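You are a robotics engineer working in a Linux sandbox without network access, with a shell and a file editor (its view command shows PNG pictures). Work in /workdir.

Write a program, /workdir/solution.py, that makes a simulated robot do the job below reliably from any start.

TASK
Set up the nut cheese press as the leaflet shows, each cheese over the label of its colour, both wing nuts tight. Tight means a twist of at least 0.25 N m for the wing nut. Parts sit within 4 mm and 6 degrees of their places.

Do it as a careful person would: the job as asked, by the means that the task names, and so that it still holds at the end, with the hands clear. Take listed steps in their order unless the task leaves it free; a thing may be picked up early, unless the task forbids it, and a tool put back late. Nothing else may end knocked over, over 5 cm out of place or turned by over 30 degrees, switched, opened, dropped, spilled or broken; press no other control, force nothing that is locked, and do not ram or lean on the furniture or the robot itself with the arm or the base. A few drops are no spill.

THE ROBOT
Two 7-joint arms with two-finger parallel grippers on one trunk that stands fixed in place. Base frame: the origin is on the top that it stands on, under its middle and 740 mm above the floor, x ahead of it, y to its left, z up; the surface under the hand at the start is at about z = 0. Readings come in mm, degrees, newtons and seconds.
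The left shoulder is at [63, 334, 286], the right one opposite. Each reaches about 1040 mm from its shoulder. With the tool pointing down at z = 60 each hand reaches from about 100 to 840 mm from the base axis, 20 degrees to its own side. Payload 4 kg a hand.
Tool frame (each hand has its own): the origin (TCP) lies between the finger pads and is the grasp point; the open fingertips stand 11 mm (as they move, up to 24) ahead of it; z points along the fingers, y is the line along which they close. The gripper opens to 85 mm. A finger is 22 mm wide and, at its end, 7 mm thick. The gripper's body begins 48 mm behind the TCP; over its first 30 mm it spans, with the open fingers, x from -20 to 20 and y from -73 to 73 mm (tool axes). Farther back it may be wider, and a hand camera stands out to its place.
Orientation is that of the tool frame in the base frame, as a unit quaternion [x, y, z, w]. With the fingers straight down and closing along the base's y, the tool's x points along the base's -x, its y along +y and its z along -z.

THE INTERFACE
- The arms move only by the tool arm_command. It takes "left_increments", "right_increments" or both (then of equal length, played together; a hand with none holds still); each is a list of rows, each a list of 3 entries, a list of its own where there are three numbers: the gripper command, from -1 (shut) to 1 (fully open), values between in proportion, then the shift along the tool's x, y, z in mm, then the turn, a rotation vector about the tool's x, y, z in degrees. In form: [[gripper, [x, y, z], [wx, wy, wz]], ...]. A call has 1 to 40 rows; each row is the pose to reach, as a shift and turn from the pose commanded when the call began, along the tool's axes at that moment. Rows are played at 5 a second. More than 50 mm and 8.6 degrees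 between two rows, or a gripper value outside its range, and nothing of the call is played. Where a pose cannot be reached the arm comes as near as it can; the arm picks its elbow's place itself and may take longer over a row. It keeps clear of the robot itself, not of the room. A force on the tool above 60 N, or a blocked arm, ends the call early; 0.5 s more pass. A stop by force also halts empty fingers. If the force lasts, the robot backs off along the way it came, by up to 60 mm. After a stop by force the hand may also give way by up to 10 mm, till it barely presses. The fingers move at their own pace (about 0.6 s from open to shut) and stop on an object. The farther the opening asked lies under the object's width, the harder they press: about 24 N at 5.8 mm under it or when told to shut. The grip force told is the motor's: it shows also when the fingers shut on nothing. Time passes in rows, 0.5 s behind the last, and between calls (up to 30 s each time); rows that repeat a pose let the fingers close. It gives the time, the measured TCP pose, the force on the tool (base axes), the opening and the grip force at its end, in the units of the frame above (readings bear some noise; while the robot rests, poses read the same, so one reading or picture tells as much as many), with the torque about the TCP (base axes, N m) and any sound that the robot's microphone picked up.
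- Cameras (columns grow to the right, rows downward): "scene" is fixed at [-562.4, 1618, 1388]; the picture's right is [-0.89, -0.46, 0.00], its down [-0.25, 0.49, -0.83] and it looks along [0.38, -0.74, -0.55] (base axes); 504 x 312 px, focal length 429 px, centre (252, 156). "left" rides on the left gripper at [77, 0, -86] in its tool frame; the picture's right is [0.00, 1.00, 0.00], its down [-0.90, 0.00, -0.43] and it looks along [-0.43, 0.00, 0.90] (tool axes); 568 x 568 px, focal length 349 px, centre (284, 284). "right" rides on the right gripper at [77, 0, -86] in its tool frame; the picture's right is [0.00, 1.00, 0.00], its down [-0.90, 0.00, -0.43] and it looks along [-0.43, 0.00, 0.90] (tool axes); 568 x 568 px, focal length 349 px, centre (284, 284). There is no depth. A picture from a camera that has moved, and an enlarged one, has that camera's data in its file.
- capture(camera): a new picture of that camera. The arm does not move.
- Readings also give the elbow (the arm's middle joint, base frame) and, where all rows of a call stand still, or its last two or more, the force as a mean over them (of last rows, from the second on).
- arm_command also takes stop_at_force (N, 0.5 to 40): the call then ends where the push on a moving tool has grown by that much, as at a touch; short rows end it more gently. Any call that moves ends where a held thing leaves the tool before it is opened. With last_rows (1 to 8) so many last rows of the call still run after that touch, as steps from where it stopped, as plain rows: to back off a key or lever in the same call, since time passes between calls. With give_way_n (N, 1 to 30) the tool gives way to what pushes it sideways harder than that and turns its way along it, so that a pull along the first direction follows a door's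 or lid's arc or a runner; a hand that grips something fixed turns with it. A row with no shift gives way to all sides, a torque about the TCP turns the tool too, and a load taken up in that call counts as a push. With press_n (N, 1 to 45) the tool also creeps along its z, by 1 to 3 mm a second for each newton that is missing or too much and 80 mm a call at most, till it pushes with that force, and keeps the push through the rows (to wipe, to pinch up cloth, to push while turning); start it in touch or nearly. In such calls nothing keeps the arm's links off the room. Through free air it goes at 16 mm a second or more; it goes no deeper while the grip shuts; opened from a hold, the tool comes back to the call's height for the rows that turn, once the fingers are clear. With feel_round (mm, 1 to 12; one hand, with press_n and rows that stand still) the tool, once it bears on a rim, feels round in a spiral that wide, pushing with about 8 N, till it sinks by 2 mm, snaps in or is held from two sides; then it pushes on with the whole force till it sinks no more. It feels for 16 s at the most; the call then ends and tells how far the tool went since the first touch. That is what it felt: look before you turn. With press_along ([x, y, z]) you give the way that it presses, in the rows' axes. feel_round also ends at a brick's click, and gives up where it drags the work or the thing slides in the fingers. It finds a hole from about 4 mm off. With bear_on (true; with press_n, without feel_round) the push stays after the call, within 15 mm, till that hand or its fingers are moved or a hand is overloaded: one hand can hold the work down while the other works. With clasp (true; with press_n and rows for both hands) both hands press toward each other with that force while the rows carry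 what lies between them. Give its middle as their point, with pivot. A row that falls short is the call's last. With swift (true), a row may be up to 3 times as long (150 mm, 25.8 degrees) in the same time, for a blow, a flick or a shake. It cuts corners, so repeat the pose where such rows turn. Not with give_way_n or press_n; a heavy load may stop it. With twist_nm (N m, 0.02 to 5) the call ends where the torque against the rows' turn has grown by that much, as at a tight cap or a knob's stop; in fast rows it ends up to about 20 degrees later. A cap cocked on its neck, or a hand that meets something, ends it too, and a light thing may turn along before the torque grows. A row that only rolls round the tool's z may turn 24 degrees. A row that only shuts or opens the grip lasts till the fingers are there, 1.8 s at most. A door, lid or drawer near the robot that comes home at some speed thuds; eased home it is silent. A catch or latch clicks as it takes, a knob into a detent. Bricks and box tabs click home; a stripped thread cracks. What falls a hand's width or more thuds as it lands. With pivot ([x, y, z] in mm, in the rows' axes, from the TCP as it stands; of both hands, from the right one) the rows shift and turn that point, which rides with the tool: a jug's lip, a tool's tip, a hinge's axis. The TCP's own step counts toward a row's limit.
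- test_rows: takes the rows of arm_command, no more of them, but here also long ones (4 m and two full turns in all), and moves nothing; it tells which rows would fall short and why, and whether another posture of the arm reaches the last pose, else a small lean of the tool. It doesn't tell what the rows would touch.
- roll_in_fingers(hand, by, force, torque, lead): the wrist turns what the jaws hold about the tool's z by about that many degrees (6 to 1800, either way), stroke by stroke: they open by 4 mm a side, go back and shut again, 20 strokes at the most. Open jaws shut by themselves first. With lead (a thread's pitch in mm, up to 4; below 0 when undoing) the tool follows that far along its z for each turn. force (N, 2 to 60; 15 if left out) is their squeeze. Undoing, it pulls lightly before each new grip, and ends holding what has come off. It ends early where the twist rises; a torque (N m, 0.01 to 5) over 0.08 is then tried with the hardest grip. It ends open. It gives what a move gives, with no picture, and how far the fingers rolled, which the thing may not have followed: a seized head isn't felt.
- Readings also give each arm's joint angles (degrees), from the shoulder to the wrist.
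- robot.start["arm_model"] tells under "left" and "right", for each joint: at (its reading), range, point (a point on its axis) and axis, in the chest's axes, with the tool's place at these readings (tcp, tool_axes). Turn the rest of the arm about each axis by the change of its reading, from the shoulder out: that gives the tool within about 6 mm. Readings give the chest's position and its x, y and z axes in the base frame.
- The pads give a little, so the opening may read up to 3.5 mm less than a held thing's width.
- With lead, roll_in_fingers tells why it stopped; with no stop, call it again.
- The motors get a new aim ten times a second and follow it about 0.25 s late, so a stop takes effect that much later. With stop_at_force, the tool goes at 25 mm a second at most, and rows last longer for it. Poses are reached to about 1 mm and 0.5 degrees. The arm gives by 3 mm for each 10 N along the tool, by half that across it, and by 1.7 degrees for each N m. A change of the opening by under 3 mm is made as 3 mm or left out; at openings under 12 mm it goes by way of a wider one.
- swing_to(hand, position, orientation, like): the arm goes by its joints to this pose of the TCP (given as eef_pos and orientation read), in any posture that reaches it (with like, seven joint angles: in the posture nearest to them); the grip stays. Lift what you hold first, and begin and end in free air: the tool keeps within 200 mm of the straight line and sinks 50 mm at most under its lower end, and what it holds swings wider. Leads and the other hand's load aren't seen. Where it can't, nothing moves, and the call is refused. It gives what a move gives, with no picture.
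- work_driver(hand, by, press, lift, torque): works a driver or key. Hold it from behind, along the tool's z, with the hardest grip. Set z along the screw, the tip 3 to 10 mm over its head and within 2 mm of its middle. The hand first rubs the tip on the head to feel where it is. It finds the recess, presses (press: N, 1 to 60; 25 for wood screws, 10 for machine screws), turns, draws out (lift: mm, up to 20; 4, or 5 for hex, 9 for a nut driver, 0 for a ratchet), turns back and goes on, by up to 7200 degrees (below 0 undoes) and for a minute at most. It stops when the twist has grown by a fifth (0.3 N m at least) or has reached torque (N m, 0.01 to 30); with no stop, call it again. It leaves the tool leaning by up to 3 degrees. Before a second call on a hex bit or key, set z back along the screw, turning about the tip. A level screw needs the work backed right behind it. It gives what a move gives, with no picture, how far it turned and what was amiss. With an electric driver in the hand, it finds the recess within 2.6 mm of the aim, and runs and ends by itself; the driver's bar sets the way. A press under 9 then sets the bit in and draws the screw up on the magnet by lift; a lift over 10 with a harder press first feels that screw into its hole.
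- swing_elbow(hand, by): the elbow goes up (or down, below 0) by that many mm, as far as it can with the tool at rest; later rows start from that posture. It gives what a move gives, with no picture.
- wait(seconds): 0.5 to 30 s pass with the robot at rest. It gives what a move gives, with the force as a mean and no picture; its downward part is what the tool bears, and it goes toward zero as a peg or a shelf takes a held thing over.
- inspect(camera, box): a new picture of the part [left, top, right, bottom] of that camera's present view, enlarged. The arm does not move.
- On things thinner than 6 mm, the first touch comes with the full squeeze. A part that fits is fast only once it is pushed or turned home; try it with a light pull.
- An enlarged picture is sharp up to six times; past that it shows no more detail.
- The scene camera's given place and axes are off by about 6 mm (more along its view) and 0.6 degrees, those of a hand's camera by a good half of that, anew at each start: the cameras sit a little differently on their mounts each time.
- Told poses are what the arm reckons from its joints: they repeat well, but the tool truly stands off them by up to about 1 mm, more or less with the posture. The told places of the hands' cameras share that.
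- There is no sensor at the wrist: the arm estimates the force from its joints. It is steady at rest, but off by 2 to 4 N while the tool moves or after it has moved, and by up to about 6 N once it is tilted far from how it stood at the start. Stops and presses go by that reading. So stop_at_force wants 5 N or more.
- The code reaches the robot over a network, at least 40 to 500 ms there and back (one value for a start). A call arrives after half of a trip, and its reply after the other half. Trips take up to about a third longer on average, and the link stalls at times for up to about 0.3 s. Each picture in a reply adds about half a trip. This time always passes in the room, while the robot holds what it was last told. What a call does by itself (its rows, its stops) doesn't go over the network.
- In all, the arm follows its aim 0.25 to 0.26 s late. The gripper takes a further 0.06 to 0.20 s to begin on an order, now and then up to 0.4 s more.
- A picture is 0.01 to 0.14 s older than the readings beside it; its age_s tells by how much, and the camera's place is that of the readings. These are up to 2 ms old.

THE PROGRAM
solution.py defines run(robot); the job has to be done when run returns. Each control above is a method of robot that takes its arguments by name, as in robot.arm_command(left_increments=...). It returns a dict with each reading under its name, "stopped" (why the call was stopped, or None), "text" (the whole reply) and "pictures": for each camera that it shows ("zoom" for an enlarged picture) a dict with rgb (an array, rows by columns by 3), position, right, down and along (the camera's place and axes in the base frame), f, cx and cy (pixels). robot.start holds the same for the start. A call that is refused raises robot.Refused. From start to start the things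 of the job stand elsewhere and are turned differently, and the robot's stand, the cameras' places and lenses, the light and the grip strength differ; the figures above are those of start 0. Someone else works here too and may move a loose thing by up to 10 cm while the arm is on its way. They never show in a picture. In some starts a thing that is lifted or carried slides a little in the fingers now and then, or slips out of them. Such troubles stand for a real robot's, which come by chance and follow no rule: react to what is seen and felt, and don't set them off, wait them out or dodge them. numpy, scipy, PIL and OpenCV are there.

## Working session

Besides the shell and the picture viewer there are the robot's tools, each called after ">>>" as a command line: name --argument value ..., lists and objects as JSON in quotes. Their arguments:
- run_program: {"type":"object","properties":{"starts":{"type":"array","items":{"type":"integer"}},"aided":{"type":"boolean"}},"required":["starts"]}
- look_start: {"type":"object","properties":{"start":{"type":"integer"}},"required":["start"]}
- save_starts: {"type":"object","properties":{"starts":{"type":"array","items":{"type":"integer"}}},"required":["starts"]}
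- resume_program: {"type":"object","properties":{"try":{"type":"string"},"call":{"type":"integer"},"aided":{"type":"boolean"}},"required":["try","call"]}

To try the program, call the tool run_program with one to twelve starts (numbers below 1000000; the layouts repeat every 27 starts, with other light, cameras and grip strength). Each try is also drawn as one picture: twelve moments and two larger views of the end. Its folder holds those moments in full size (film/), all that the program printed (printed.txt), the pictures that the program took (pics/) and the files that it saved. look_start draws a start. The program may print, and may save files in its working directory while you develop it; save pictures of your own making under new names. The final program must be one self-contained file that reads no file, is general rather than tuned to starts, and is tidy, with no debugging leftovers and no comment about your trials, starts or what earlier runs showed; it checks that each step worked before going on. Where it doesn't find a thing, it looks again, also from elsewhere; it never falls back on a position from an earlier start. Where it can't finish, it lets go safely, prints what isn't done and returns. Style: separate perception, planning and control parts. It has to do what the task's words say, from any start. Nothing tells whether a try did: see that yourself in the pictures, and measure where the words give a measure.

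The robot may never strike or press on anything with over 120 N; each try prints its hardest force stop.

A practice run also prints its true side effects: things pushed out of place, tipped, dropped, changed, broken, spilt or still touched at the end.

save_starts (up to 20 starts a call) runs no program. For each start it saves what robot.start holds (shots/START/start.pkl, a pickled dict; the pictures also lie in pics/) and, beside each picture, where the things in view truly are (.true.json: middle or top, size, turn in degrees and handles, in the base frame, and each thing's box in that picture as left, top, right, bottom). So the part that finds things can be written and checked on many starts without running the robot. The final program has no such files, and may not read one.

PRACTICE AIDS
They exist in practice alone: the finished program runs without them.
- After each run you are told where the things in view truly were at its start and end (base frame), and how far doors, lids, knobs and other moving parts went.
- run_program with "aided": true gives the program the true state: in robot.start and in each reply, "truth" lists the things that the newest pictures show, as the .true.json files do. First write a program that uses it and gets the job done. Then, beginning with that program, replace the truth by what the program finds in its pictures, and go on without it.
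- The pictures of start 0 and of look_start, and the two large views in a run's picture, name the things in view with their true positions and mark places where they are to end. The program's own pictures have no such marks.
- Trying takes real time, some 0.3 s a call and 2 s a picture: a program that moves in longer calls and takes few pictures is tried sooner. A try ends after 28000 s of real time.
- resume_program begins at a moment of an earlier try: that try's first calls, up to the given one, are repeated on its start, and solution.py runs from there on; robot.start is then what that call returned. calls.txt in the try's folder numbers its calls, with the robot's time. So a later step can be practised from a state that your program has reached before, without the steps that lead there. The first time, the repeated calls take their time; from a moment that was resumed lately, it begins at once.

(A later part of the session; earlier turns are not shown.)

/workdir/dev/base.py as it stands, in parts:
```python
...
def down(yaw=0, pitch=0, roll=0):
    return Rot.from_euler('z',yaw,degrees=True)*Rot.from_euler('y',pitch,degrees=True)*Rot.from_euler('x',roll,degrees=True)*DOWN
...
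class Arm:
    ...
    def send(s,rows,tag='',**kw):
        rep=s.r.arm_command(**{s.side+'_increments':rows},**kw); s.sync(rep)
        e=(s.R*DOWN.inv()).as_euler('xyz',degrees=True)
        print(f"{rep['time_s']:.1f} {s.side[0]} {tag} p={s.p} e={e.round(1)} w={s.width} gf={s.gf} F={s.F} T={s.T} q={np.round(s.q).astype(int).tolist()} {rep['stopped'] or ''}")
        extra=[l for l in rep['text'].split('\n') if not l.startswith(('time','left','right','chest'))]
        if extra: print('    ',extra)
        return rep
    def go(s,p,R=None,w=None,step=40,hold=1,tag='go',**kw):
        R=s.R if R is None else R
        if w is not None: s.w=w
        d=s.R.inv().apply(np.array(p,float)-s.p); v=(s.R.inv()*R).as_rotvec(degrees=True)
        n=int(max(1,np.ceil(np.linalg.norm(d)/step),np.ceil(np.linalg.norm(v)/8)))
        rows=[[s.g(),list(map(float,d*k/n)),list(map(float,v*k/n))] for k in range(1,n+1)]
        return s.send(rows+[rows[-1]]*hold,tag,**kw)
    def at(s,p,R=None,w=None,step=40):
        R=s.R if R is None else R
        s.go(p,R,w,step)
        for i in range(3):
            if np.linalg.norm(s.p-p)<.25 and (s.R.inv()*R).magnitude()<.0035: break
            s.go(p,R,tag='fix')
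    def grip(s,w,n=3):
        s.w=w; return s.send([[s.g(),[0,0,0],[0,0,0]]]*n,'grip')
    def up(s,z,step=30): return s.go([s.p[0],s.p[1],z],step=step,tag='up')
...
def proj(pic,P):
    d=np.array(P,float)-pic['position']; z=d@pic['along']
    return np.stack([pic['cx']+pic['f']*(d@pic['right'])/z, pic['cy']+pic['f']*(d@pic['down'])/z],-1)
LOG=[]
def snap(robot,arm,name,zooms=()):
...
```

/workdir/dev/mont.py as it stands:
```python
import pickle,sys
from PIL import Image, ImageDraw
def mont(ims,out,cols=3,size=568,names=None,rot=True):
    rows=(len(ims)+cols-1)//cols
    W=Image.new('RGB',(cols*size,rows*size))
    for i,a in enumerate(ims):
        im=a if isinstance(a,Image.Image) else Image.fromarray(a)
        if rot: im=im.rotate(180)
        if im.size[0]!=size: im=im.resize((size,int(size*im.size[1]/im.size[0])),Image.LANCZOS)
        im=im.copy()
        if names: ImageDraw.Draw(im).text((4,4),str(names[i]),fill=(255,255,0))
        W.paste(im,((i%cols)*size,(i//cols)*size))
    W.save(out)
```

View /workdir/pics/a.png

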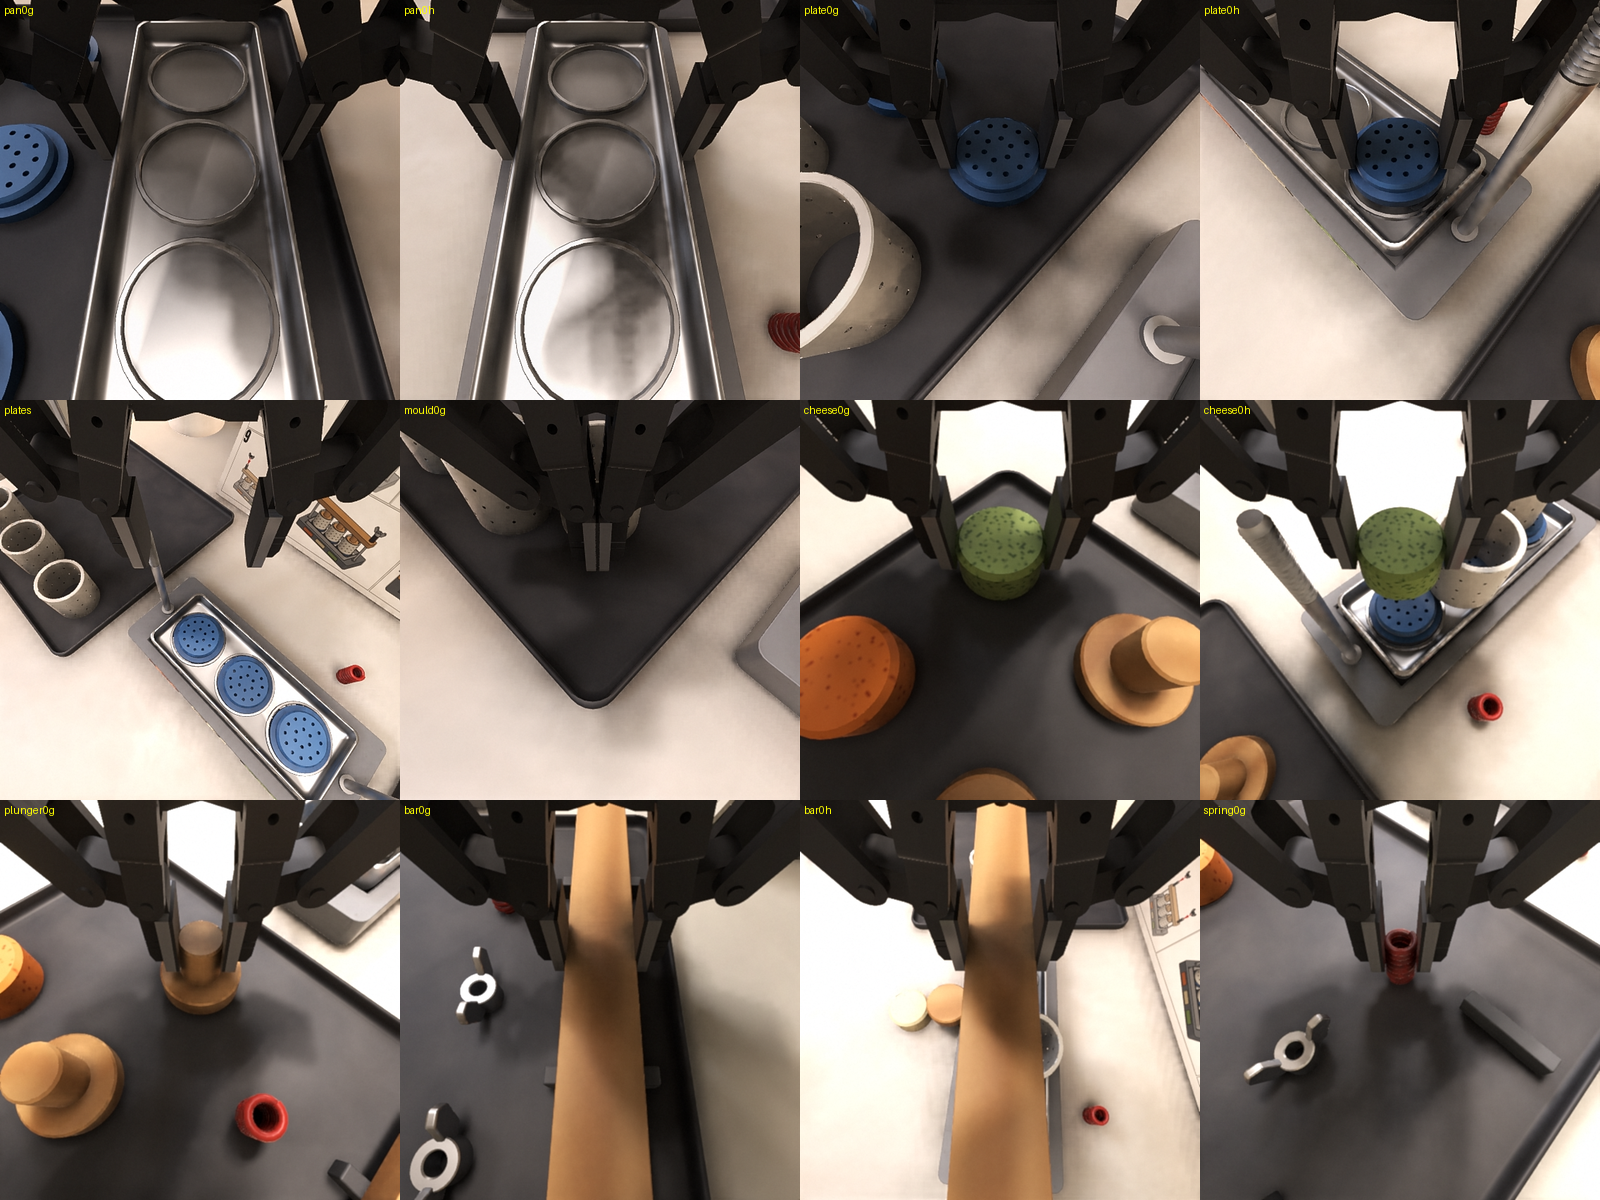

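```bash
cd /workdir; cat dev/base.py > solution.py; cat >> solution.py <<'EOF'
def run(robot):
    L=Arm(robot,'left'); R=Arm(robot,'right')
    def nuts():
        r=robot.capture(camera='right'); LOG.append(('n',r['pictures']['right'],R.last)); print('   truth',[(t['name'],t['centre'],t['yaw'],t['tilt'],t['size']) for t in r['truth'] if 'wing' in t['name']])
    L.up(260); L.go([400,200,260],down(45))
    R.go([348,-320,200],down(90),w=40); R.go([348,-320,52])
    for w in (30,21.5,30,20.8,30,20,30,19,30,17,0,40): R.grip(w,2)
    R.up(110); R.go([418,-412,110],w=34); nuts(); R.go([418,-412,31.2],step=25); R.grip(0,2); nuts()
    R.up(200); R.go([345,-136,200],down(90)); R.at([345,-136,188]); snap(robot,R,'hover',[('n',[345,-136,165],30)])
    R.go([345,-136,178],step=2,stop_at_force=6,tag='touch')
    z=[0,0,0]
    R.send([[-1,z,z]]*3,'press',press_n=5)
    R.send([[-1,z,[0,0,-8*k]] for k in range(1,4)],'back',press_n=5)
    R.send([[-1,z,[0,0,24*k]] for k in range(1,2)],'fwd')
    R.send([[-1,z,[0,0,-22.5*k]] for k in range(1,9)],'rev',press_n=5)
    R.send([[-1,z,[0,0,22.5*k]] for k in range(1,9)],'fwd',press_n=5,twist_nm=.4)
    nuts()
    o=52/42.5-1
    for i in range(4):
        rows=[[o,z,z]]+[[o,z,[0,0,-22.5*k]] for k in range(1,9)]+[[o,[0,0,.6],[0,0,-180]],[-1,[0,0,.6],[0,0,-180]]]
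        R.send(rows,'regrip')
        R.send([[-1,z,[0,0,22.5*k]] for k in range(1,9)],'fwd',twist_nm=.4)
        if i%2: nuts()
    R.grip(52,1); R.up(220); snap(robot,R,'end',[('n',[345,-136,160],30)])
EOF
```

```text
(no output)
```

>>> run_program --starts '[14,15]' --aided true

```text
start 14: the program ran to its end; ended at 110 s after 51 calls; force stops 0; side effects: none; picture: runs/007_start14/film.png
truly, at the start (base frame, mm): press slab middle [345.0, -20.0, 78.0], turned -90.0 degrees; drip pan middle [453.0, 300.0, 13.0], turned -89.0 degrees; drain plate middle [361.0, 383.0, 11.0], turned -89.0 degrees; cheese mould middle [274.0, 381.0, 28.0], turned -89.0 degrees; paprika nut cheese middle [270.0, -320.0, 16.0], turned -90.0 degrees; press plunger middle [348.0, -235.0, 24.0], turned -90.0 degrees; drain plate middle [363.0, 298.0, 11.0], turned -89.0 degrees; cheese mould middle [276.0, 296.0, 28.0], turned -89.0 degrees; plain nut cheese middle [270.0, -405.0, 16.0], turned -90.0 degrees; press plunger middle [348.0, -320.0, 24.0], turned -90.0 degrees; drain plate middle [364.0, 213.0, 11.0], turned -89.0 degrees; cheese mould middle [277.0, 211.0, 28.0], turned -89.0 degrees; herb nut cheese middle [270.0, -235.0, 16.0], turned -90.0 degrees; press plunger middle [348.0, -405.0, 24.0], turned -90.0 degrees; press bar middle [480.0, -320.0, 24.0], turned -90.0 degrees; press spring middle [461.0, -43.0, 15.0], turned 132.0 degrees
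truly, at the end (base frame, mm): press slab middle [345.0, -20.0, 78.0], turned -90.0 degrees; drip pan middle [453.0, 300.0, 13.0], turned -89.0 degrees; drain plate middle [361.0, 383.0, 11.0], turned -89.0 degrees; cheese mould middle [274.0, 381.0, 28.0], turned -89.0 degrees; paprika nut cheese middle [270.0, -320.0, 16.0], turned -90.0 degrees; press plunger middle [348.0, -235.0, 24.0], turned -90.0 degrees; drain plate middle [363.0, 298.0, 11.0], turned -89.0 degrees; cheese mould middle [276.0, 296.0, 28.0], turned -89.0 degrees; press plunger middle [348.0, -320.0, 24.0], turned -90.0 degrees; drain plate middle [364.0, 213.0, 11.0], turned -89.0 degrees; cheese mould middle [277.0, 211.0, 28.0], turned -89.0 degrees; herb nut cheese middle [270.0, -235.0, 16.0], turned -90.0 degrees; press bar middle [480.0, -320.0, 24.0], turned -90.0 degrees; press spring middle [461.0, -43.0, 15.0], turned 132.0 degrees; press spring middle [418.0, -270.0, 19.0], turned -90.0 degrees; wing nut middle [345.0, -136.0, 161.0], turned -108.0 degrees
h as was asked; the commanded pose now lies on the row's line, as far along as the tool got
     ["stopped in row 5 (right hand): the force on the tool changed by as much as was asked; the commanded pose now lies on the row's line, as far along as the tool got"]
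54.5 r press p=[ 344.7 -136.4  180.9] e=[-0.  -0.2 90.2] w=17.2 gf=27.6 F=[-0.4 -1.8  5.9] T=[0.05 0.13 0.13] q=[37, 14, 4, 116, -2, 50, -122] 
56.2 r back p=[ 345.  -136.4  179.7] e=[  0.   -0.3 113.9] w=17.9 gf=28.5 F=[0.  0.7 2.5] T=[-0.11  0.14 -0.03] q=[34, 14, 0, 116, 0, 50, -100] 
57.5 r fwd p=[ 344.9 -136.4  179.7] e=[-0.  -0.3 90.5] w=17.9 gf=27.6 F=[ 0.9 -0.4  3.1] T=[-0.04  0.18  0.18] q=[47, 14, 16, 117, -6, 50, -117] 
63.2 r rev p=[ 345.2 -136.1  179.5] e=[  0.2   0.1 -89.7] w=17.9 gf=28.3 F=[ 1.3 -0.6  3.7] T=[0.01 0.26 0.01] q=[18, 16, -20, 116, 7, 49, 49] 
69.0 r fwd p=[ 344.7 -136.1  178.8] e=[-0.3 -0.2 90.3] w=17.9 gf=28.2 F=[-0.4 -1.5  6.7] T=[0.16 0.08 0.16] q=[46, 14, 15, 117, -5, 49, -118] 
   truth []
75.3 r regrip p=[ 345.3 -136.9  175.7] e=[  0.3   0.3 -89.9] w=17.9 gf=27.9 F=[ 1.7  0.8 -0.4] T=[-0.06 -0.03  0.03] q=[-19, 46, -88, 115, 50, 71, 2] 
78.6 r fwd p=[ 344.4 -136.1  174.7] e=[-0.3 -0.2 90. ] w=17.9 gf=27.9 F=[-0.8  2.8 -1. ] T=[0.06 0.07 0.17] q=[70, 18, 45, 118, -16, 50, -106] 
83.8 r regrip p=[ 345.3 -137.   175.2] e=[  0.3   0.2 -89.9] w=17.9 gf=27.9 F=[ 1.  -0.5 -2.3] T=[ 0.06 -0.15 -0.01] q=[-19, 45, -87, 115, 49, 70, 3] 
87.1 r fwd p=[ 344.6 -136.   174.2] e=[-0.2 -0.3 90. ] w=17.9 gf=28.4 F=[-1.2  2.3 -1.6] T=[ 0.02 -0.07  0.13] q=[71, 18, 47, 118, -17, 50, -104] 
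   truth []
93.0 r regrip p=[ 345.1 -136.8  174.4] e=[  0.2   0.1 -89.8] w=17.9 gf=27.7 F=[ 1.9  0.8 -0.8] T=[-0.09  0.03  0.03] q=[-19, 44, -85, 115, 48, 69, 4] 
96.2 r fwd p=[ 344.3 -136.1  173.9] e=[-0.2 -0.2 90. ] w=17.9 gf=27.3 F=[-1.   0.8 -0.1] T=[0.12 0.12 0.08] q=[72, 19, 49, 118, -18, 51, -104] 
101.1 r regrip p=[ 345.3 -136.9  173.9] e=[  0.    0.  -89.8] w=17.9 gf=27.7 F=[ 0.6 -0.2 -0.1] T=[0.   0.13 0.05] q=[-18, 43, -84, 115, 47, 68, 5] 
104.3 r fwd p=[ 344.3 -136.2  172.9] e=[ 0.1 -0.1 90.2] w=17.9 gf=27.2 F=[-1.7  2.2 -0.4] T=[ 0.1  -0.15 -0.02] q=[73, 19, 50, 118, -19, 51, -102] 
   truth []
106.7 r grip p=[ 345.6 -137.   174.2] e=[ 0.1 -0.2 90.2] w=51.9 gf=0.0 F=[ 0.9  0.6 -1.5] T=[-0.07  0.06 -0.05] q=[73, 19, 50, 118, -19, 51, -102] 
108.3 r up p=[ 344.6 -136.6  220. ] e=[-0.  -0.2 90.2] w=51.9 gf=0.1 F=[ 2.  -0.3 -1.5] T=[ 0.06  0.18 -0.11] q=[77, 14, 53, 113, -13, 59, -108]

start 15: the program ran to its end; ended at 105 s after 51 calls; force stops 0; side effects: none; picture: runs/007_start15/film.png
truly, at the start (base frame, mm): press slab middle [345.0, -20.0, 78.0], turned -90.0 degrees; drip pan middle [455.0, 280.0, 13.0], turned -90.0 degrees; drain plate middle [365.0, 365.0, 11.0], turned -90.0 degrees; cheese mould middle [278.0, 365.0, 28.0], turned -90.0 degrees; paprika nut cheese middle [270.0, -320.0, 16.0], turned -90.0 degrees; press plunger middle [348.0, -235.0, 24.0], turned -90.0 degrees; drain plate middle [365.0, 280.0, 11.0], turned -90.0 degrees; cheese mould middle [278.0, 280.0, 28.0], turned -90.0 degrees; plain nut cheese middle [270.0, -405.0, 16.0], turned -90.0 degrees; press plunger middle [348.0, -320.0, 24.0], turned -90.0 degrees; drain plate middle [365.0, 195.0, 11.0], turned -90.0 degrees; cheese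 mould middle [278.0, 195.0, 28.0], turned -90.0 degrees; herb nut cheese middle [270.0, -235.0, 16.0], turned -90.0 degrees; press plunger middle [348.0, -405.0, 24.0], turned -90.0 degrees; press bar middle [480.0, -320.0, 24.0], turned -90.0 degrees; press spring middle [433.0, -93.0, 15.0], turned 101.0 degrees
truly, at the end (base frame, mm): press slab middle [345.0, -20.0, 78.0], turned -90.0 degrees; drip pan middle [455.0, 280.0, 13.0], turned -90.0 degrees; drain plate middle [365.0, 365.0, 11.0], turned -90.0 degrees; cheese mould middle [278.0, 365.0, 28.0], turned -90.0 degrees; paprika nut cheese middle [270.0, -320.0, 16.0], turned -90.0 degrees; press plunger middle [348.0, -235.0, 24.0], turned -90.0 degrees; drain plate middle [365.0, 280.0, 11.0], turned -90.0 degrees; cheese mould middle [278.0, 280.0, 28.0], turned -90.0 degrees; plain nut cheese middle [270.0, -405.0, 16.0], turned -90.0 degrees; press plunger middle [348.0, -320.0, 24.0], turned -90.0 degrees; drain plate middle [365.0, 195.0, 11.0], turned -90.0 degrees; cheese mould middle [278.0, 195.0, 28.0], turned -90.0 degrees; herb nut cheese middle [270.0, -235.0, 16.0], turned -90.0 degrees; press plunger middle [348.0, -405.0, 24.0], turned -90.0 degrees; press bar middle [480.0, -320.0, 24.0], turned -90.0 degrees; press spring middle [433.0, -93.0, 15.0], turned 101.0 degrees
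 lies on the row's line, as far along as the tool got
     ["stopped in row 6 (right hand): the force on the tool changed by as much as was asked; the commanded pose now lies on the row's line, as far along as the tool got"]
49.5 r press p=[ 344.9 -135.2  180.9] e=[ 0.  -0.2 89.9] w=17.2 gf=41.6 F=[-0.5 -1.5  4.5] T=[ 0.45 -0.13  0.13] q=[21, 15, -16, 115, 5, 50, -130] 
51.0 r back p=[ 344.5 -135.2  180.5] e=[ 1.000e-01 -4.000e-01  1.135e+02] w=17.9 gf=42.0 F=[-1.9  0.3  4.5] T=[ 0.31 -0.03 -0.16] q=[18, 16, -20, 115, 7, 50, -108] 
52.1 r fwd p=[ 344.9 -135.1  180.4] e=[ 0.  -0.3 89.9] w=17.9 gf=41.3 F=[-0.9 -1.   4.8] T=[ 0.48 -0.16 -0.04] q=[31, 14, -3, 116, 1, 50, -125] 
57.7 r rev p=[ 344.9 -136.4  180.2] e=[  0.   -0.2 -90.2] w=17.9 gf=42.0 F=[-0.1 -2.   3.8] T=[ 0.16  0.   -0.09] q=[3, 19, -40, 115, 16, 51, 39] 
63.2 r fwd p=[ 344.9 -135.2  179.6] e=[-0.1 -0.1 89.9] w=17.9 gf=41.9 F=[-1.2 -0.8  3.1] T=[ 0.31 -0.4  -0.02] q=[34, 14, 0, 116, 0, 49, -124] 
   truth []
68.8 r regrip p=[ 345.  -135.1  177.4] e=[  0.    0.2 -89.8] w=17.9 gf=41.6 F=[-0.7 -0.9  1.2] T=[ 0.34 -0.26 -0.12] q=[-18, 53, -94, 114, 54, 78, -4] 
72.4 r fwd p=[ 344.8 -137.   176.7] e=[-0.2 -0.2 89.2] w=17.9 gf=42.3 F=[ 0.1 -6.2  0.8] T=[ 0.53  0.09 -0.04] q=[64, 16, 37, 118, -13, 50, -110] 
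77.9 r regrip p=[ 344.8 -135.7  177.4] e=[  0.1   0.2 -89.8] w=17.6 gf=41.5 F=[-0.9 -1.2  0.8] T=[ 0.35 -0.12  0.01] q=[-18, 51, -92, 115, 53, 76, -3] 
80.9 r fwd p=[ 344.9 -136.6  176.5] e=[-0.2 -0.3 89.2] w=17.6 gf=42.0 F=[-1.  -2.8  0.7] T=[ 0.09 -0.14 -0.1 ] q=[65, 16, 39, 118, -14, 50, -109] 
   truth []
86.4 r regrip p=[ 345.1 -135.3  177.1] e=[ -0.1   0.4 -90.2] w=17.6 gf=42.2 F=[-1.4 -1.5  3.7] T=[ 0.45 -0.08 -0.16] q=[-19, 50, -91, 115, 52, 75, -2] 
90.5 r fwd p=[ 344.9 -137.   176.1] e=[-0.2 -0.2 89.6] w=17.6 gf=41.9 F=[ 0.2 -5.3  2. ] T=[ 0.13 -0.05 -0.08] q=[66, 17, 40, 118, -14, 50, -108] 
96.0 r regrip p=[ 345.  -135.6  176. ] e=[  0.    0.3 -89.9] w=17.6 gf=41.4 F=[-0.8 -1.8  1.5] T=[ 0.37 -0.08 -0.22] q=[-19, 49, -90, 115, 52, 73, 0] 
100.7 r fwd p=[ 344.8 -136.6  175.3] e=[-0.1 -0.4 89.5] w=17.6 gf=41.6 F=[-2.4 -3.7  0.9] T=[ 0.27 -0.22  0.03] q=[68, 17, 43, 118, -16, 50, -107] 
   truth []
102.6 r grip p=[ 345.2 -135.2  176.1] e=[-0.1 -0.4 89.9] w=52.4 gf=0.0 F=[-0.9 -1.4  0.1] T=[ 0.46 -0.29  0.03] q=[68, 17, 42, 118, -15, 50, -107] 
104.0 r up p=[ 344.9 -135.3  219.9] e=[-0.1 -0.4 89.9] w=52.4 gf=0.1 F=[-1.6  0.2 -0.4] T=[ 0.23 -0.26 -0.24] q=[70, 12, 44, 113, -11, 58, -112]
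```

```bash
cd /workdir; ls -d runs/*; for d in runs/00[78]*; do ls -la --time-style=full-iso $d | grep -E "solution|printed"; cut -c1-200 $d/printed.txt; done
```

```text
runs/002_start1
runs/004_start1
runs/005_start15
runs/006_start15
runs/007_start14
runs/007_start15
-rw-r--r-- 1 agent agent    6451 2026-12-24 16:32:16.846744634 +0000 printed.txt
-rw-r--r-- 1 agent agent    4522 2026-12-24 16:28:11.590277083 +0000 solution.py
1.4 l up p=[540.4 -52.2 259.6] e=[0.  0.  0.1] w=85.0 gf=0.0 F=[-0.6  0.4  1.6] T=[-0.12  0.04  0.15] q=[34, 46, -10, 46, 8, 88, 138] 
4.2 l go p=[400.2 200.1 260.1] e=[-0.1  0.1 45. ] w=85.0 gf=0.1 F=[ 0.7 -0.7  0.2] T=[ 0.16  0.25 -0.03] q=[18, 11, -3, 104, 0, 66, 114] 
7.8 r go p=[ 348.  -320.4  200.1] e=[-0.   0.2 89.8] w=40.6 gf=0.1 F=[ 0.7  0.1 -0.5] T=[ 0.05 -0.06  0.04] q=[15, 5, 15, 123, -2, 52, -90] 
9.8 r go p=[ 347.4 -319.7   52.1] e=[-0.   0.2 89.8] w=40.6 gf=0.0 F=[ 0.4 -1.1 -0.5] T=[ 0.35 -0.01  0.08] q=[9, 27, 9, 135, -13, 18, -79] 
11.4 r grip p=[ 347.5 -319.6   52.2] e=[-0.   0.2 89.8] w=30.4 gf=0.0 F=[ 0.3 -1.1 -0.5] T=[ 0.34 -0.03  0.08] q=[9, 27, 9, 135, -13, 18, -79] 
13.1 r grip p=[ 347.5 -319.6   52.2] e=[-0.   0.2 89.8] w=21.8 gf=1.2 F=[ 0.5 -1.1 -0.4] T=[ 0.33 -0.01  0.08] q=[9, 27, 9, 135, -13, 18, -79] 
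14.7 r grip p=[ 347.4 -319.6   52.2] e=[-0.   0.2 89.8] w=29.6 gf=0.0 F=[ 0.5 -1.1 -0.5] T=[0.34 0.02 0.09] q=[9, 27, 9, 135, -13, 18, -79] 
16.3 r grip p=[ 347.4 -319.6   52.2] e=[-0.   0.2 89.8] w=21.8 gf=2.6 F=[ 0.4 -1.1 -0.4] T=[0.33 0.   0.09] q=[9, 27, 9, 135, -13, 18, -79] 
18.0 r grip p=[ 347.4 -319.6   52.2] e=[-0.   0.2 89.8] w=29.6 gf=0.2 F=[ 0.4 -1.2 -0.5] T=[ 0.35 -0.01  0.09] q=[9, 27, 9, 135, -13, 18, -79] 
19.6 r grip p=[ 347.5 -319.6   52.2] e=[-0.   0.2 89.8] w=21.8 gf=5.2 F=[ 0.5 -1.1 -0.3] T=[0.33 0.   0.07] q=[9, 27, 9, 135, -13, 18, -79] 
21.3 r grip p=[ 347.5 -319.6   52.2] e=[-0.   0.2 89.8] w=30.4 gf=0.1 F=[ 0.5 -1.3 -0.4] T=[0.36 0.01 0.1 ] q=[9, 27, 9, 135, -13, 18, -79] 
22.9 r grip p=[ 347.5 -319.6   52.3] e=[-0.   0.2 89.8] w=21.8 gf=7.8 F=[-0.1 -1.1 -0.7] T=[ 0.32 -0.09  0.08] q=[9, 27, 9, 135, -13, 18, -79] 
24.5 r grip p=[ 347.5 -319.6   52.2] e=[-0.   0.2 89.8] w=30.4 gf=0.1 F=[ 0.  -1.1 -0.8] T=[ 0.31 -0.06  0.1 ] q=[9, 27, 9, 135, -13, 18, -79] 
26.3 r grip p=[ 347.5 -319.6   52.4] e=[-0.   0.2 89.8] w=21.8 gf=13.5 F=[-0.1 -1.1 -0.7] T=[ 0.33 -0.07  0.11] q=[9, 27, 9, 135, -13, 18, -79] 
27.9 r grip p=[ 347.5 -319.6   52.4] e=[-0.   0.2 89.8] w=21.8 gf=27.3 F=[ 0.  -1.1 -0.8] T=[ 0.33 -0.08  0.11] q=[9, 27, 9, 135, -13, 18, -79] 
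29.5 r grip p=[ 347.5 -319.6   52.3] e=[-0.   0.2 89.8] w=41.0 gf=0.1 F=[ 0.  -1.1 -0.9] T=[ 0.34 -0.07  0.11] q=[9, 27, 9, 135, -13, 18, -79] 
31.1 r up p=[ 347.7 -319.5  109.8] e=[-0.   0.2 89.8] w=41.0 gf=0.1 F=[-0.7 -0.2 -1.4] T=[-0.02 -0.2  -0.06] q=[14, 17, 14, 132, -8, 32, -83] 
32.9 r go p=[ 418.5 -411.9  109.5] e=[ 0.2  0.  89.8] w=33.5 gf=0.0 F=[ 0.7 -0.1 -0.5] T=[-0.08 -0.06  0.06] q=[-2, 25, 15, 118, -10, 38, -67] 
   truth []
35.7 r go p=[ 417.8 -411.4   31. ] e=[ 0.2  0.  89.8] w=33.5 gf=0.0 F=[ 0.3 -0.1  0.1] T=[ 0.   -0.02  0.04] q=[-5, 35, 11, 122, -15, 24, -62] 
37.5 r grip p=[ 417.9 -411.4   31.1] e=[ 0.2  0.  89.8] w=17.2 gf=27.9 F=[ 0.4 -0.1  0. ] T=[ 0.   -0.03  0.02] q=[-5, 35, 11, 122, -15, 24, -62] 
   truth []
40.7 r up p=[ 417.5 -411.8  200.2] e=[ 0.1  0.1 89.8] w=17.2 gf=27.9 F=[ 0.6 -0.9 -2.1] T=[0.15 0.05 0.12] q=[2, 15, 19, 111, -6, 55, -71] 
43.5 r go p=[ 344.5 -136.2  200.3] e=[-0.  -0.2 90.2] w=17.2 gf=28.0 F=[ 0.9 -0.6  0.7] T=[ 0.1  -0.06  0.14] q=[38, 12, 4, 114, -1, 54, -122] 
45.0 r go p=[ 344.7 -135.9  188.3] e=[-0.  -0.2 90.2] w=17.2 gf=28.1 F=[ 0.5  0.4 -0.6] T=[-0.05 -0.05  0.16] q=[37, 14, 4, 115, -1, 51, -122] 
46.4 r fix p=[ 345.7 -135.9  187.9] e=[-0.  -0.2 90.2] w=17.2 gf=27.2 F=[ 0.4 -0.5 -2.3] T=[ 0.1  -0.14  0.1 ] q=[37, 14, 4, 115, -1, 51, -122] 
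47.8 r fix p=[ 344.7 -135.8  188. ] e=[-0.  -0.2 90.2] w=17.2 gf=28.1 F=[-0.3 -0.2 -2.1] T=[ 0.05 -0.14  0.09] q=[38, 14, 4, 115, -1, 51, -122] 
49.2 r fix p=[ 344.7 -135.8  187.9] e=[-0.  -0.2 90.2] w=17.2 gf=27.9 F=[-0.3 -0.1 -1.9] T=[ 0.02 -0.13  0.1 ] q=[38, 14, 4, 115, -1, 51, -122] 
52.9 r touch p=[ 344.7 -136.4  180.9] e=[-0.  -0.2 90.2] w=17.2 gf=28.1 F=[ 1.  -0.5 -0.9] T=[0.07 0.05 0.13] q=[37, 14, 4, 116, -2, 50, -122] stopped in row 5 (right hand): the force on the tool chan
     ["stopped in row 5 (right hand): the force on the tool changed by as much as was asked; the commanded pose now lies on the row's line, as far along as the tool got"]
54.5 r press p=[ 344.7 -136.4  180.9] e=[-0.  -0.2 90.2] w=17.2 gf=27.6 F=[-0.4 -1.8  5.9] T=[0.05 0.13 0.13] q=[37, 14, 4, 116, -2, 50, -122] 
56.2 r back p=[ 345.  -136.4  179.7] e=[  0.   -0.3 113.9] w=17.9 gf=28.5 F=[0.  0.7 2.5] T=[-0.11  0.14 -0.03] q=[34, 14, 0, 116, 0, 50, -100] 
57.5 r fwd p=[ 344.9 -136.4  179.7] e=[-0.  -0.3 90.5] w=17.9 gf=27.6 F=[ 0.9 -0.4  3.1] T=[-0.04  0.18  0.18] q=[47, 14, 16, 117, -6, 50, -117] 
63.2 r rev p=[ 345.2 -136.1  179.5] e=[  0.2   0.1 -89.7] w=17.9 gf=28.3 F=[ 1.3 -0.6  3.7] T=[0.01 0.26 0.01] q=[18, 16, -20, 116, 7, 49, 49] 
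69.0 r fwd p=[ 344.7 -136.1  178.8] e=[-0.3 -0.2 90.3] w=17.9 gf=28.2 F=[-0.4 -1.5  6.7] T=[0.16 0.08 0.16] q=[46, 14, 15, 117, -5, 49, -118] 
   truth []
75.3 r regrip p=[ 345.3 -136.9  175.7] e=[  0.3   0.3 -89.9] w=17.9 gf=27.9 F=[ 1.7  0.8 -0.4] T=[-0.06 -0.03  0.03] q=[-19, 46, -88, 115, 50, 71, 2] 
78.6 r fwd p=[ 344.4 -136.1  174.7] e=[-0.3 -0.2 90. ] w=17.9 gf=27.9 F=[-0.8  2.8 -1. ] T=[0.06 0.07 0.17] q=[70, 18, 45, 118, -16, 50, -106] 
83.8 r regrip p=[ 345.3 -137.   175.2] e=[  0.3   0.2 -89.9] w=17.9 gf=27.9 F=[ 1.  -0.5 -2.3] T=[ 0.06 -0.15 -0.01] q=[-19, 45, -87, 115, 49, 70, 3] 
87.1 r fwd p=[ 344.6 -136.   174.2] e=[-0.2 -0.3 90. ] w=17.9 gf=28.4 F=[-1.2  2.3 -1.6] T=[ 0.02 -0.07  0.13] q=[71, 18, 47, 118, -17, 50, -104] 
   truth []
93.0 r regrip p=[ 345.1 -136.8  174.4] e=[  0.2   0.1 -89.8] w=17.9 gf=27.7 F=[ 1.9  0.8 -0.8] T=[-0.09  0.03  0.03] q=[-19, 44, -85, 115, 48, 69, 4] 
96.2 r fwd p=[ 344.3 -136.1  173.9] e=[-0.2 -0.2 90. ] w=17.9 gf=27.3 F=[-1.   0.8 -0.1] T=[0.12 0.12 0.08] q=[72, 19, 49, 118, -18, 51, -104] 
101.1 r regrip p=[ 345.3 -136.9  173.9] e=[  0.    0.  -89.8] w=17.9 gf=27.7 F=[ 0.6 -0.2 -0.1] T=[0.   0.13 0.05] q=[-18, 43, -84, 115, 47, 68, 5] 
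104.3 r fwd p=[ 344.3 -136.2  172.9] e=[ 0.1 -0.1 90.2] w=17.9 gf=27.2 F=[-1.7  2.2 -0.4] T=[ 0.1  -0.15 -0.02] q=[73, 19, 50, 118, -19, 51, -102] 
   truth []
106.7 r grip p=[ 345.6 -137.   174.2] e=[ 0.1 -0.2 90.2] w=51.9 gf=0.0 F=[ 0.9  0.6 -1.5] T=[-0.07  0.06 -0.05] q=[73, 19, 50, 118, -19, 51, -102] 
108.3 r up p=[ 344.6 -136.6  220. ] e=[-0.  -0.2 90.2] w=51.9 gf=0.1 F=[ 2.  -0.3 -1.5] T=[ 0.06  0.18 -0.11] q=[77, 14, 53, 113, -13, 59, -108] 
-rw-r--r-- 1 agent agent    6479 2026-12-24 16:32:09.262602462 +0000 printed.txt
-rw-r--r-- 1 agent agent    4522 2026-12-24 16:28:11.033202886 +0000 solution.py
1.1 l up p=[535.8 -91.7 260. ] e=[0.  0.  0.1] w=85.2 gf=0.1 F=[-0.2 -0.2 -0.6] T=[0.02 0.   0.02] q=[37, 51, -16, 38, 12, 93, 134] 
3.9 l go p=[400.1 200.9 259.7] e=[-0.1 -0.1 45.2] w=85.2 gf=0.0 F=[-1.   0.6 -0.1] T=[-0.04  0.07  0.04] q=[12, 11, -10, 104, 2, 65, 112] 
7.3 r go p=[ 348.4 -319.4  200. ] e=[ 0.1  0.1 90. ] w=40.4 gf=0.0 F=[-1.2 -1.8  1.1] T=[ 0.63 -0.39 -0.01] q=[0, 6, -2, 122, 0, 52, -92] 
9.2 r go p=[ 348.1 -319.9   51.9] e=[ 0.1  0.1 89.9] w=40.4 gf=0.0 F=[ 0.  -0.9  0.4] T=[ 0.22 -0.09 -0.14] q=[1, 27, 0, 135, 1, 18, -93] 
10.7 r grip p=[ 348.1 -319.9   52.1] e=[ 0.1  0.1 89.9] w=30.4 gf=0.0 F=[ 0.  -1.2  0.3] T=[ 0.25 -0.1  -0.13] q=[1, 27, 0, 135, 1, 18, -93] 
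12.2 r grip p=[ 348.1 -319.9   52.1] e=[ 0.1  0.1 89.9] w=22.0 gf=1.2 F=[ 0.1 -1.1  0.4] T=[ 0.24 -0.08 -0.13] q=[1, 27, 0, 135, 1, 18, -93] 
13.6 r grip p=[ 348.1 -319.9   52.1] e=[ 0.1  0.1 89.9] w=29.6 gf=0.0 F=[ 0.  -1.1  0.3] T=[ 0.23 -0.1  -0.13] q=[1, 27, 0, 135, 1, 18, -93] 
15.1 r grip p=[ 348.1 -319.9   52.1] e=[ 0.1  0.1 89.9] w=22.0 gf=2.8 F=[ 0.  -1.1  0.4] T=[ 0.24 -0.1  -0.13] q=[1, 27, 0, 135, 1, 18, -93] 
16.5 r grip p=[ 348.1 -319.9   52. ] e=[ 0.1  0.1 89.9] w=29.6 gf=0.2 F=[ 0.1 -1.1  0.4] T=[ 0.23 -0.08 -0.13] q=[1, 27, 0, 135, 1, 18, -93] 
18.2 r grip p=[ 348.1 -319.9   52. ] e=[ 0.1  0.1 89.9] w=22.0 gf=6.7 F=[ 0.1 -1.   0.5] T=[ 0.23 -0.08 -0.13] q=[1, 27, 0, 135, 1, 18, -93] 
19.7 r grip p=[ 348.1 -319.9   52. ] e=[ 0.1  0.1 89.9] w=30.4 gf=0.0 F=[ 0.1 -1.2  0.2] T=[ 0.25 -0.08 -0.13] q=[1, 27, 0, 135, 1, 18, -93] 
21.3 r grip p=[ 348.1 -319.9   52. ] e=[ 0.1  0.1 89.9] w=22.0 gf=15.1 F=[ 0.1 -1.1  0.5] T=[ 0.24 -0.07 -0.13] q=[1, 27, 0, 135, 1, 18, -93] 
22.9 r grip p=[ 348.1 -319.9   51.9] e=[ 0.1  0.1 89.9] w=30.0 gf=0.0 F=[ 0.2 -1.1  0.5] T=[ 0.24 -0.06 -0.12] q=[1, 27, 0, 135, 1, 18, -93] 
24.6 r grip p=[ 348.1 -319.9   52. ] e=[ 0.1  0.1 89.9] w=22.0 gf=27.4 F=[ 0.1 -1.1  0.7] T=[ 0.24 -0.07 -0.12] q=[1, 27, 0, 135, 1, 18, -93] 
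25.8 r grip p=[ 348.1 -319.9   52. ] e=[ 0.1  0.1 89.9] w=22.0 gf=41.3 F=[ 0.2 -1.1  0.5] T=[ 0.25 -0.07 -0.12] q=[1, 27, 0, 135, 1, 18, -93] 
27.4 r grip p=[ 348.1 -320.    51.9] e=[ 0.1  0.1 89.9] w=40.4 gf=0.1 F=[ 0.2 -1.1  0.5] T=[ 0.23 -0.06 -0.13] q=[1, 27, 0, 135, 1, 18, -93] 
28.9 r up p=[ 348.4 -320.   110.3] e=[ 0.1  0.1 89.9] w=40.4 gf=0.0 F=[-1.6 -1.5 -0.6] T=[ 0.64 -0.32 -0.11] q=[0, 17, -3, 131, 2, 32, -94] 
30.5 r go p=[ 417.5 -413.2  109.6] e=[ 0.2  0.  89.9] w=34.5 gf=0.1 F=[-1.3  0.   1.3] T=[ 0.36 -0.15 -0.06] q=[-14, 25, -1, 118, 1, 38, -78] 
   truth []
32.9 r go p=[ 418.8 -410.8   31.7] e=[ 0.1  0.1 89.9] w=34.5 gf=0.1 F=[-0.8 -1.   1.3] T=[ 0.44 -0.18  0.08] q=[-13, 35, 0, 121, 0, 24, -78] 
34.5 r grip p=[ 418.6 -410.8   31.4] e=[ 0.1  0.1 89.9] w=17.2 gf=42.1 F=[-0.6 -0.5  1. ] T=[ 0.44 -0.07  0.04] q=[-13, 35, 0, 121, 0, 23, -78] 
   truth []
37.3 r up p=[ 417.8 -411.   201. ] e=[ 0.1  0.1 89.9] w=17.2 gf=42.2 F=[-0.3  0.3 -0.4] T=[ 0.31 -0.28 -0.12] q=[-14, 15, -1, 110, 0, 55, -78] 
39.9 r go p=[ 344.9 -135.9  199.8] e=[ 0.  -0.2 89.9] w=17.2 gf=41.6 F=[ 0.1 -1.   0.5] T=[ 0.42 -0.38 -0.07] q=[23, 13, -13, 114, 4, 53, -128] 
41.1 r go p=[ 345.  -136.6  188. ] e=[ 0.  -0.2 89.9] w=17.2 gf=42.0 F=[-2.1 -0.3  0.5] T=[ 0.36 -0.33  0.14] q=[21, 15, -16, 115, 5, 51, -129] 
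42.4 r fix p=[ 345.4 -136.1  187.7] e=[ 0.  -0.2 89.9] w=17.2 gf=41.5 F=[-1.1 -1.1  0.2] T=[ 0.42 -0.3   0.05] q=[21, 15, -16, 115, 5, 51, -129] 
43.6 r fix p=[ 345.4 -135.9  187.9] e=[ 0.  -0.2 89.9] w=17.2 gf=42.0 F=[-1.2 -0.9  0.2] T=[ 0.39 -0.31  0.05] q=[21, 15, -16, 115, 5, 51, -129] 
44.9 r fix p=[ 344.5 -136.2  187.4] e=[ 0.  -0.2 89.9] w=17.2 gf=41.5 F=[-0.8 -1.1  0.8] T=[ 0.47 -0.23  0.03] q=[21, 14, -16, 115, 5, 51, -130] 
48.1 r touch p=[ 344.9 -135.2  180.9] e=[ 0.  -0.2 89.9] w=17.2 gf=41.9 F=[-0.2 -0.9  2.1] T=[ 0.47 -0.15  0.13] q=[21, 15, -16, 115, 5, 50, -130] stopped in row 6 (right hand): the force on the tool 
     ["stopped in row 6 (right hand): the force on the tool changed by as much as was asked; the commanded pose now lies on the row's line, as far along as the tool got"]
49.5 r press p=[ 344.9 -135.2  180.9] e=[ 0.  -0.2 89.9] w=17.2 gf=41.6 F=[-0.5 -1.5  4.5] T=[ 0.45 -0.13  0.13] q=[21, 15, -16, 115, 5, 50, -130] 
51.0 r back p=[ 344.5 -135.2  180.5] e=[ 1.000e-01 -4.000e-01  1.135e+02] w=17.9 gf=42.0 F=[-1.9  0.3  4.5] T=[ 0.31 -0.03 -0.16] q=[18, 16, -20, 115, 7, 50, -108] 
52.1 r fwd p=[ 344.9 -135.1  180.4] e=[ 0.  -0.3 89.9] w=17.9 gf=41.3 F=[-0.9 -1.   4.8] T=[ 0.48 -0.16 -0.04] q=[31, 14, -3, 116, 1, 50, -125] 
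57.7 r rev p=[ 344.9 -136.4  180.2] e=[  0.   -0.2 -90.2] w=17.9 gf=42.0 F=[-0.1 -2.   3.8] T=[ 0.16  0.   -0.09] q=[3, 19, -40, 115, 16, 51, 39] 
63.2 r fwd p=[ 344.9 -135.2  179.6] e=[-0.1 -0.1 89.9] w=17.9 gf=41.9 F=[-1.2 -0.8  3.1] T=[ 0.31 -0.4  -0.02] q=[34, 14, 0, 116, 0, 49, -124] 
   truth []
68.8 r regrip p=[ 345.  -135.1  177.4] e=[  0.    0.2 -89.8] w=17.9 gf=41.6 F=[-0.7 -0.9  1.2] T=[ 0.34 -0.26 -0.12] q=[-18, 53, -94, 114, 54, 78, -4] 
72.4 r fwd p=[ 344.8 -137.   176.7] e=[-0.2 -0.2 89.2] w=17.9 gf=42.3 F=[ 0.1 -6.2  0.8] T=[ 0.53  0.09 -0.04] q=[64, 16, 37, 118, -13, 50, -110] 
77.9 r regrip p=[ 344.8 -135.7  177.4] e=[  0.1   0.2 -89.8] w=17.6 gf=41.5 F=[-0.9 -1.2  0.8] T=[ 0.35 -0.12  0.01] q=[-18, 51, -92, 115, 53, 76, -3] 
80.9 r fwd p=[ 344.9 -136.6  176.5] e=[-0.2 -0.3 89.2] w=17.6 gf=42.0 F=[-1.  -2.8  0.7] T=[ 0.09 -0.14 -0.1 ] q=[65, 16, 39, 118, -14, 50, -109] 
   truth []
86.4 r regrip p=[ 345.1 -135.3  177.1] e=[ -0.1   0.4 -90.2] w=17.6 gf=42.2 F=[-1.4 -1.5  3.7] T=[ 0.45 -0.08 -0.16] q=[-19, 50, -91, 115, 52, 75, -2] 
90.5 r fwd p=[ 344.9 -137.   176.1] e=[-0.2 -0.2 89.6] w=17.6 gf=41.9 F=[ 0.2 -5.3  2. ] T=[ 0.13 -0.05 -0.08] q=[66, 17, 40, 118, -14, 50, -108] 
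96.0 r regrip p=[ 345.  -135.6  176. ] e=[  0.    0.3 -89.9] w=17.6 gf=41.4 F=[-0.8 -1.8  1.5] T=[ 0.37 -0.08 -0.22] q=[-19, 49, -90, 115, 52, 73, 0] 
100.7 r fwd p=[ 344.8 -136.6  175.3] e=[-0.1 -0.4 89.5] w=17.6 gf=41.6 F=[-2.4 -3.7  0.9] T=[ 0.27 -0.22  0.03] q=[68, 17, 43, 118, -16, 50, -107] 
   truth []
102.6 r grip p=[ 345.2 -135.2  176.1] e=[-0.1 -0.4 89.9] w=52.4 gf=0.0 F=[-0.9 -1.4  0.1] T=[ 0.46 -0.29  0.03] q=[68, 17, 42, 118, -15, 50, -107] 
104.0 r up p=[ 344.9 -135.3  219.9] e=[-0.1 -0.4 89.9] w=52.4 gf=0.1 F=[-1.6  0.2 -0.4] T=[ 0.23 -0.26 -0.24] q=[70, 12, 44, 113, -11, 58, -112] 
```

```bash
cd /workdir; cat > dev/meas3.py <<'EOF'
import sys; sys.path.insert(0,'dev')
from meas import *
def grid(im,half,step):
    im=im.copy(); n=im.shape[0]
    for k in np.arange(-(half//step)*step,half+.1,step):
        x=int(round((k+half)/(2*half)*n)); c=(0,255,255) if k==0 else (0,160,0)
        im[:,min(x,n-1)]=.5*im[:,min(x,n-1)]+.5*np.array(c); im[min(x,n-1)]=.5*im[min(x,n-1)]+.5*np.array(c)
    return im
def side(p,d,c,ax,half,n=520):
    g=(np.arange(n)+.5)/n*2*half-half
    P=np.array(c)+g[None,:,None]*np.array(ax)-g[:,None,None]*np.array([0,0,1]); u=proj(p,d,P).astype(np.float32)-.5
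    return (255*(cv2.remap(p['rgb'],u[...,0],u[...,1],cv2.INTER_CUBIC)/255)**.6).astype(np.uint8)
ims=[grid(side(D[n],dL,[400,-120,380],[-1,0,0],120),120,20) for n in ('hand0','hand1','hand2')]
mont(ims,'pics/a.png',size=520,rot=False)
EOF
python3 dev/meas3.py; python3 -c "
import sys; sys.path.insert(0,'dev')
from mont import *
ims=[];ns=[]
for s in (14,15):
  L=pickle.load(open(f'runs/007_start{s}/log.pkl','rb'))
  for i in (0,3,5,-1): ims.append(L[i][1]['rgb']); ns.append(L[i][0])
mont(ims,'pics/b.png',names=ns,size=350,cols=4)
"
```

```text
(no output)
```

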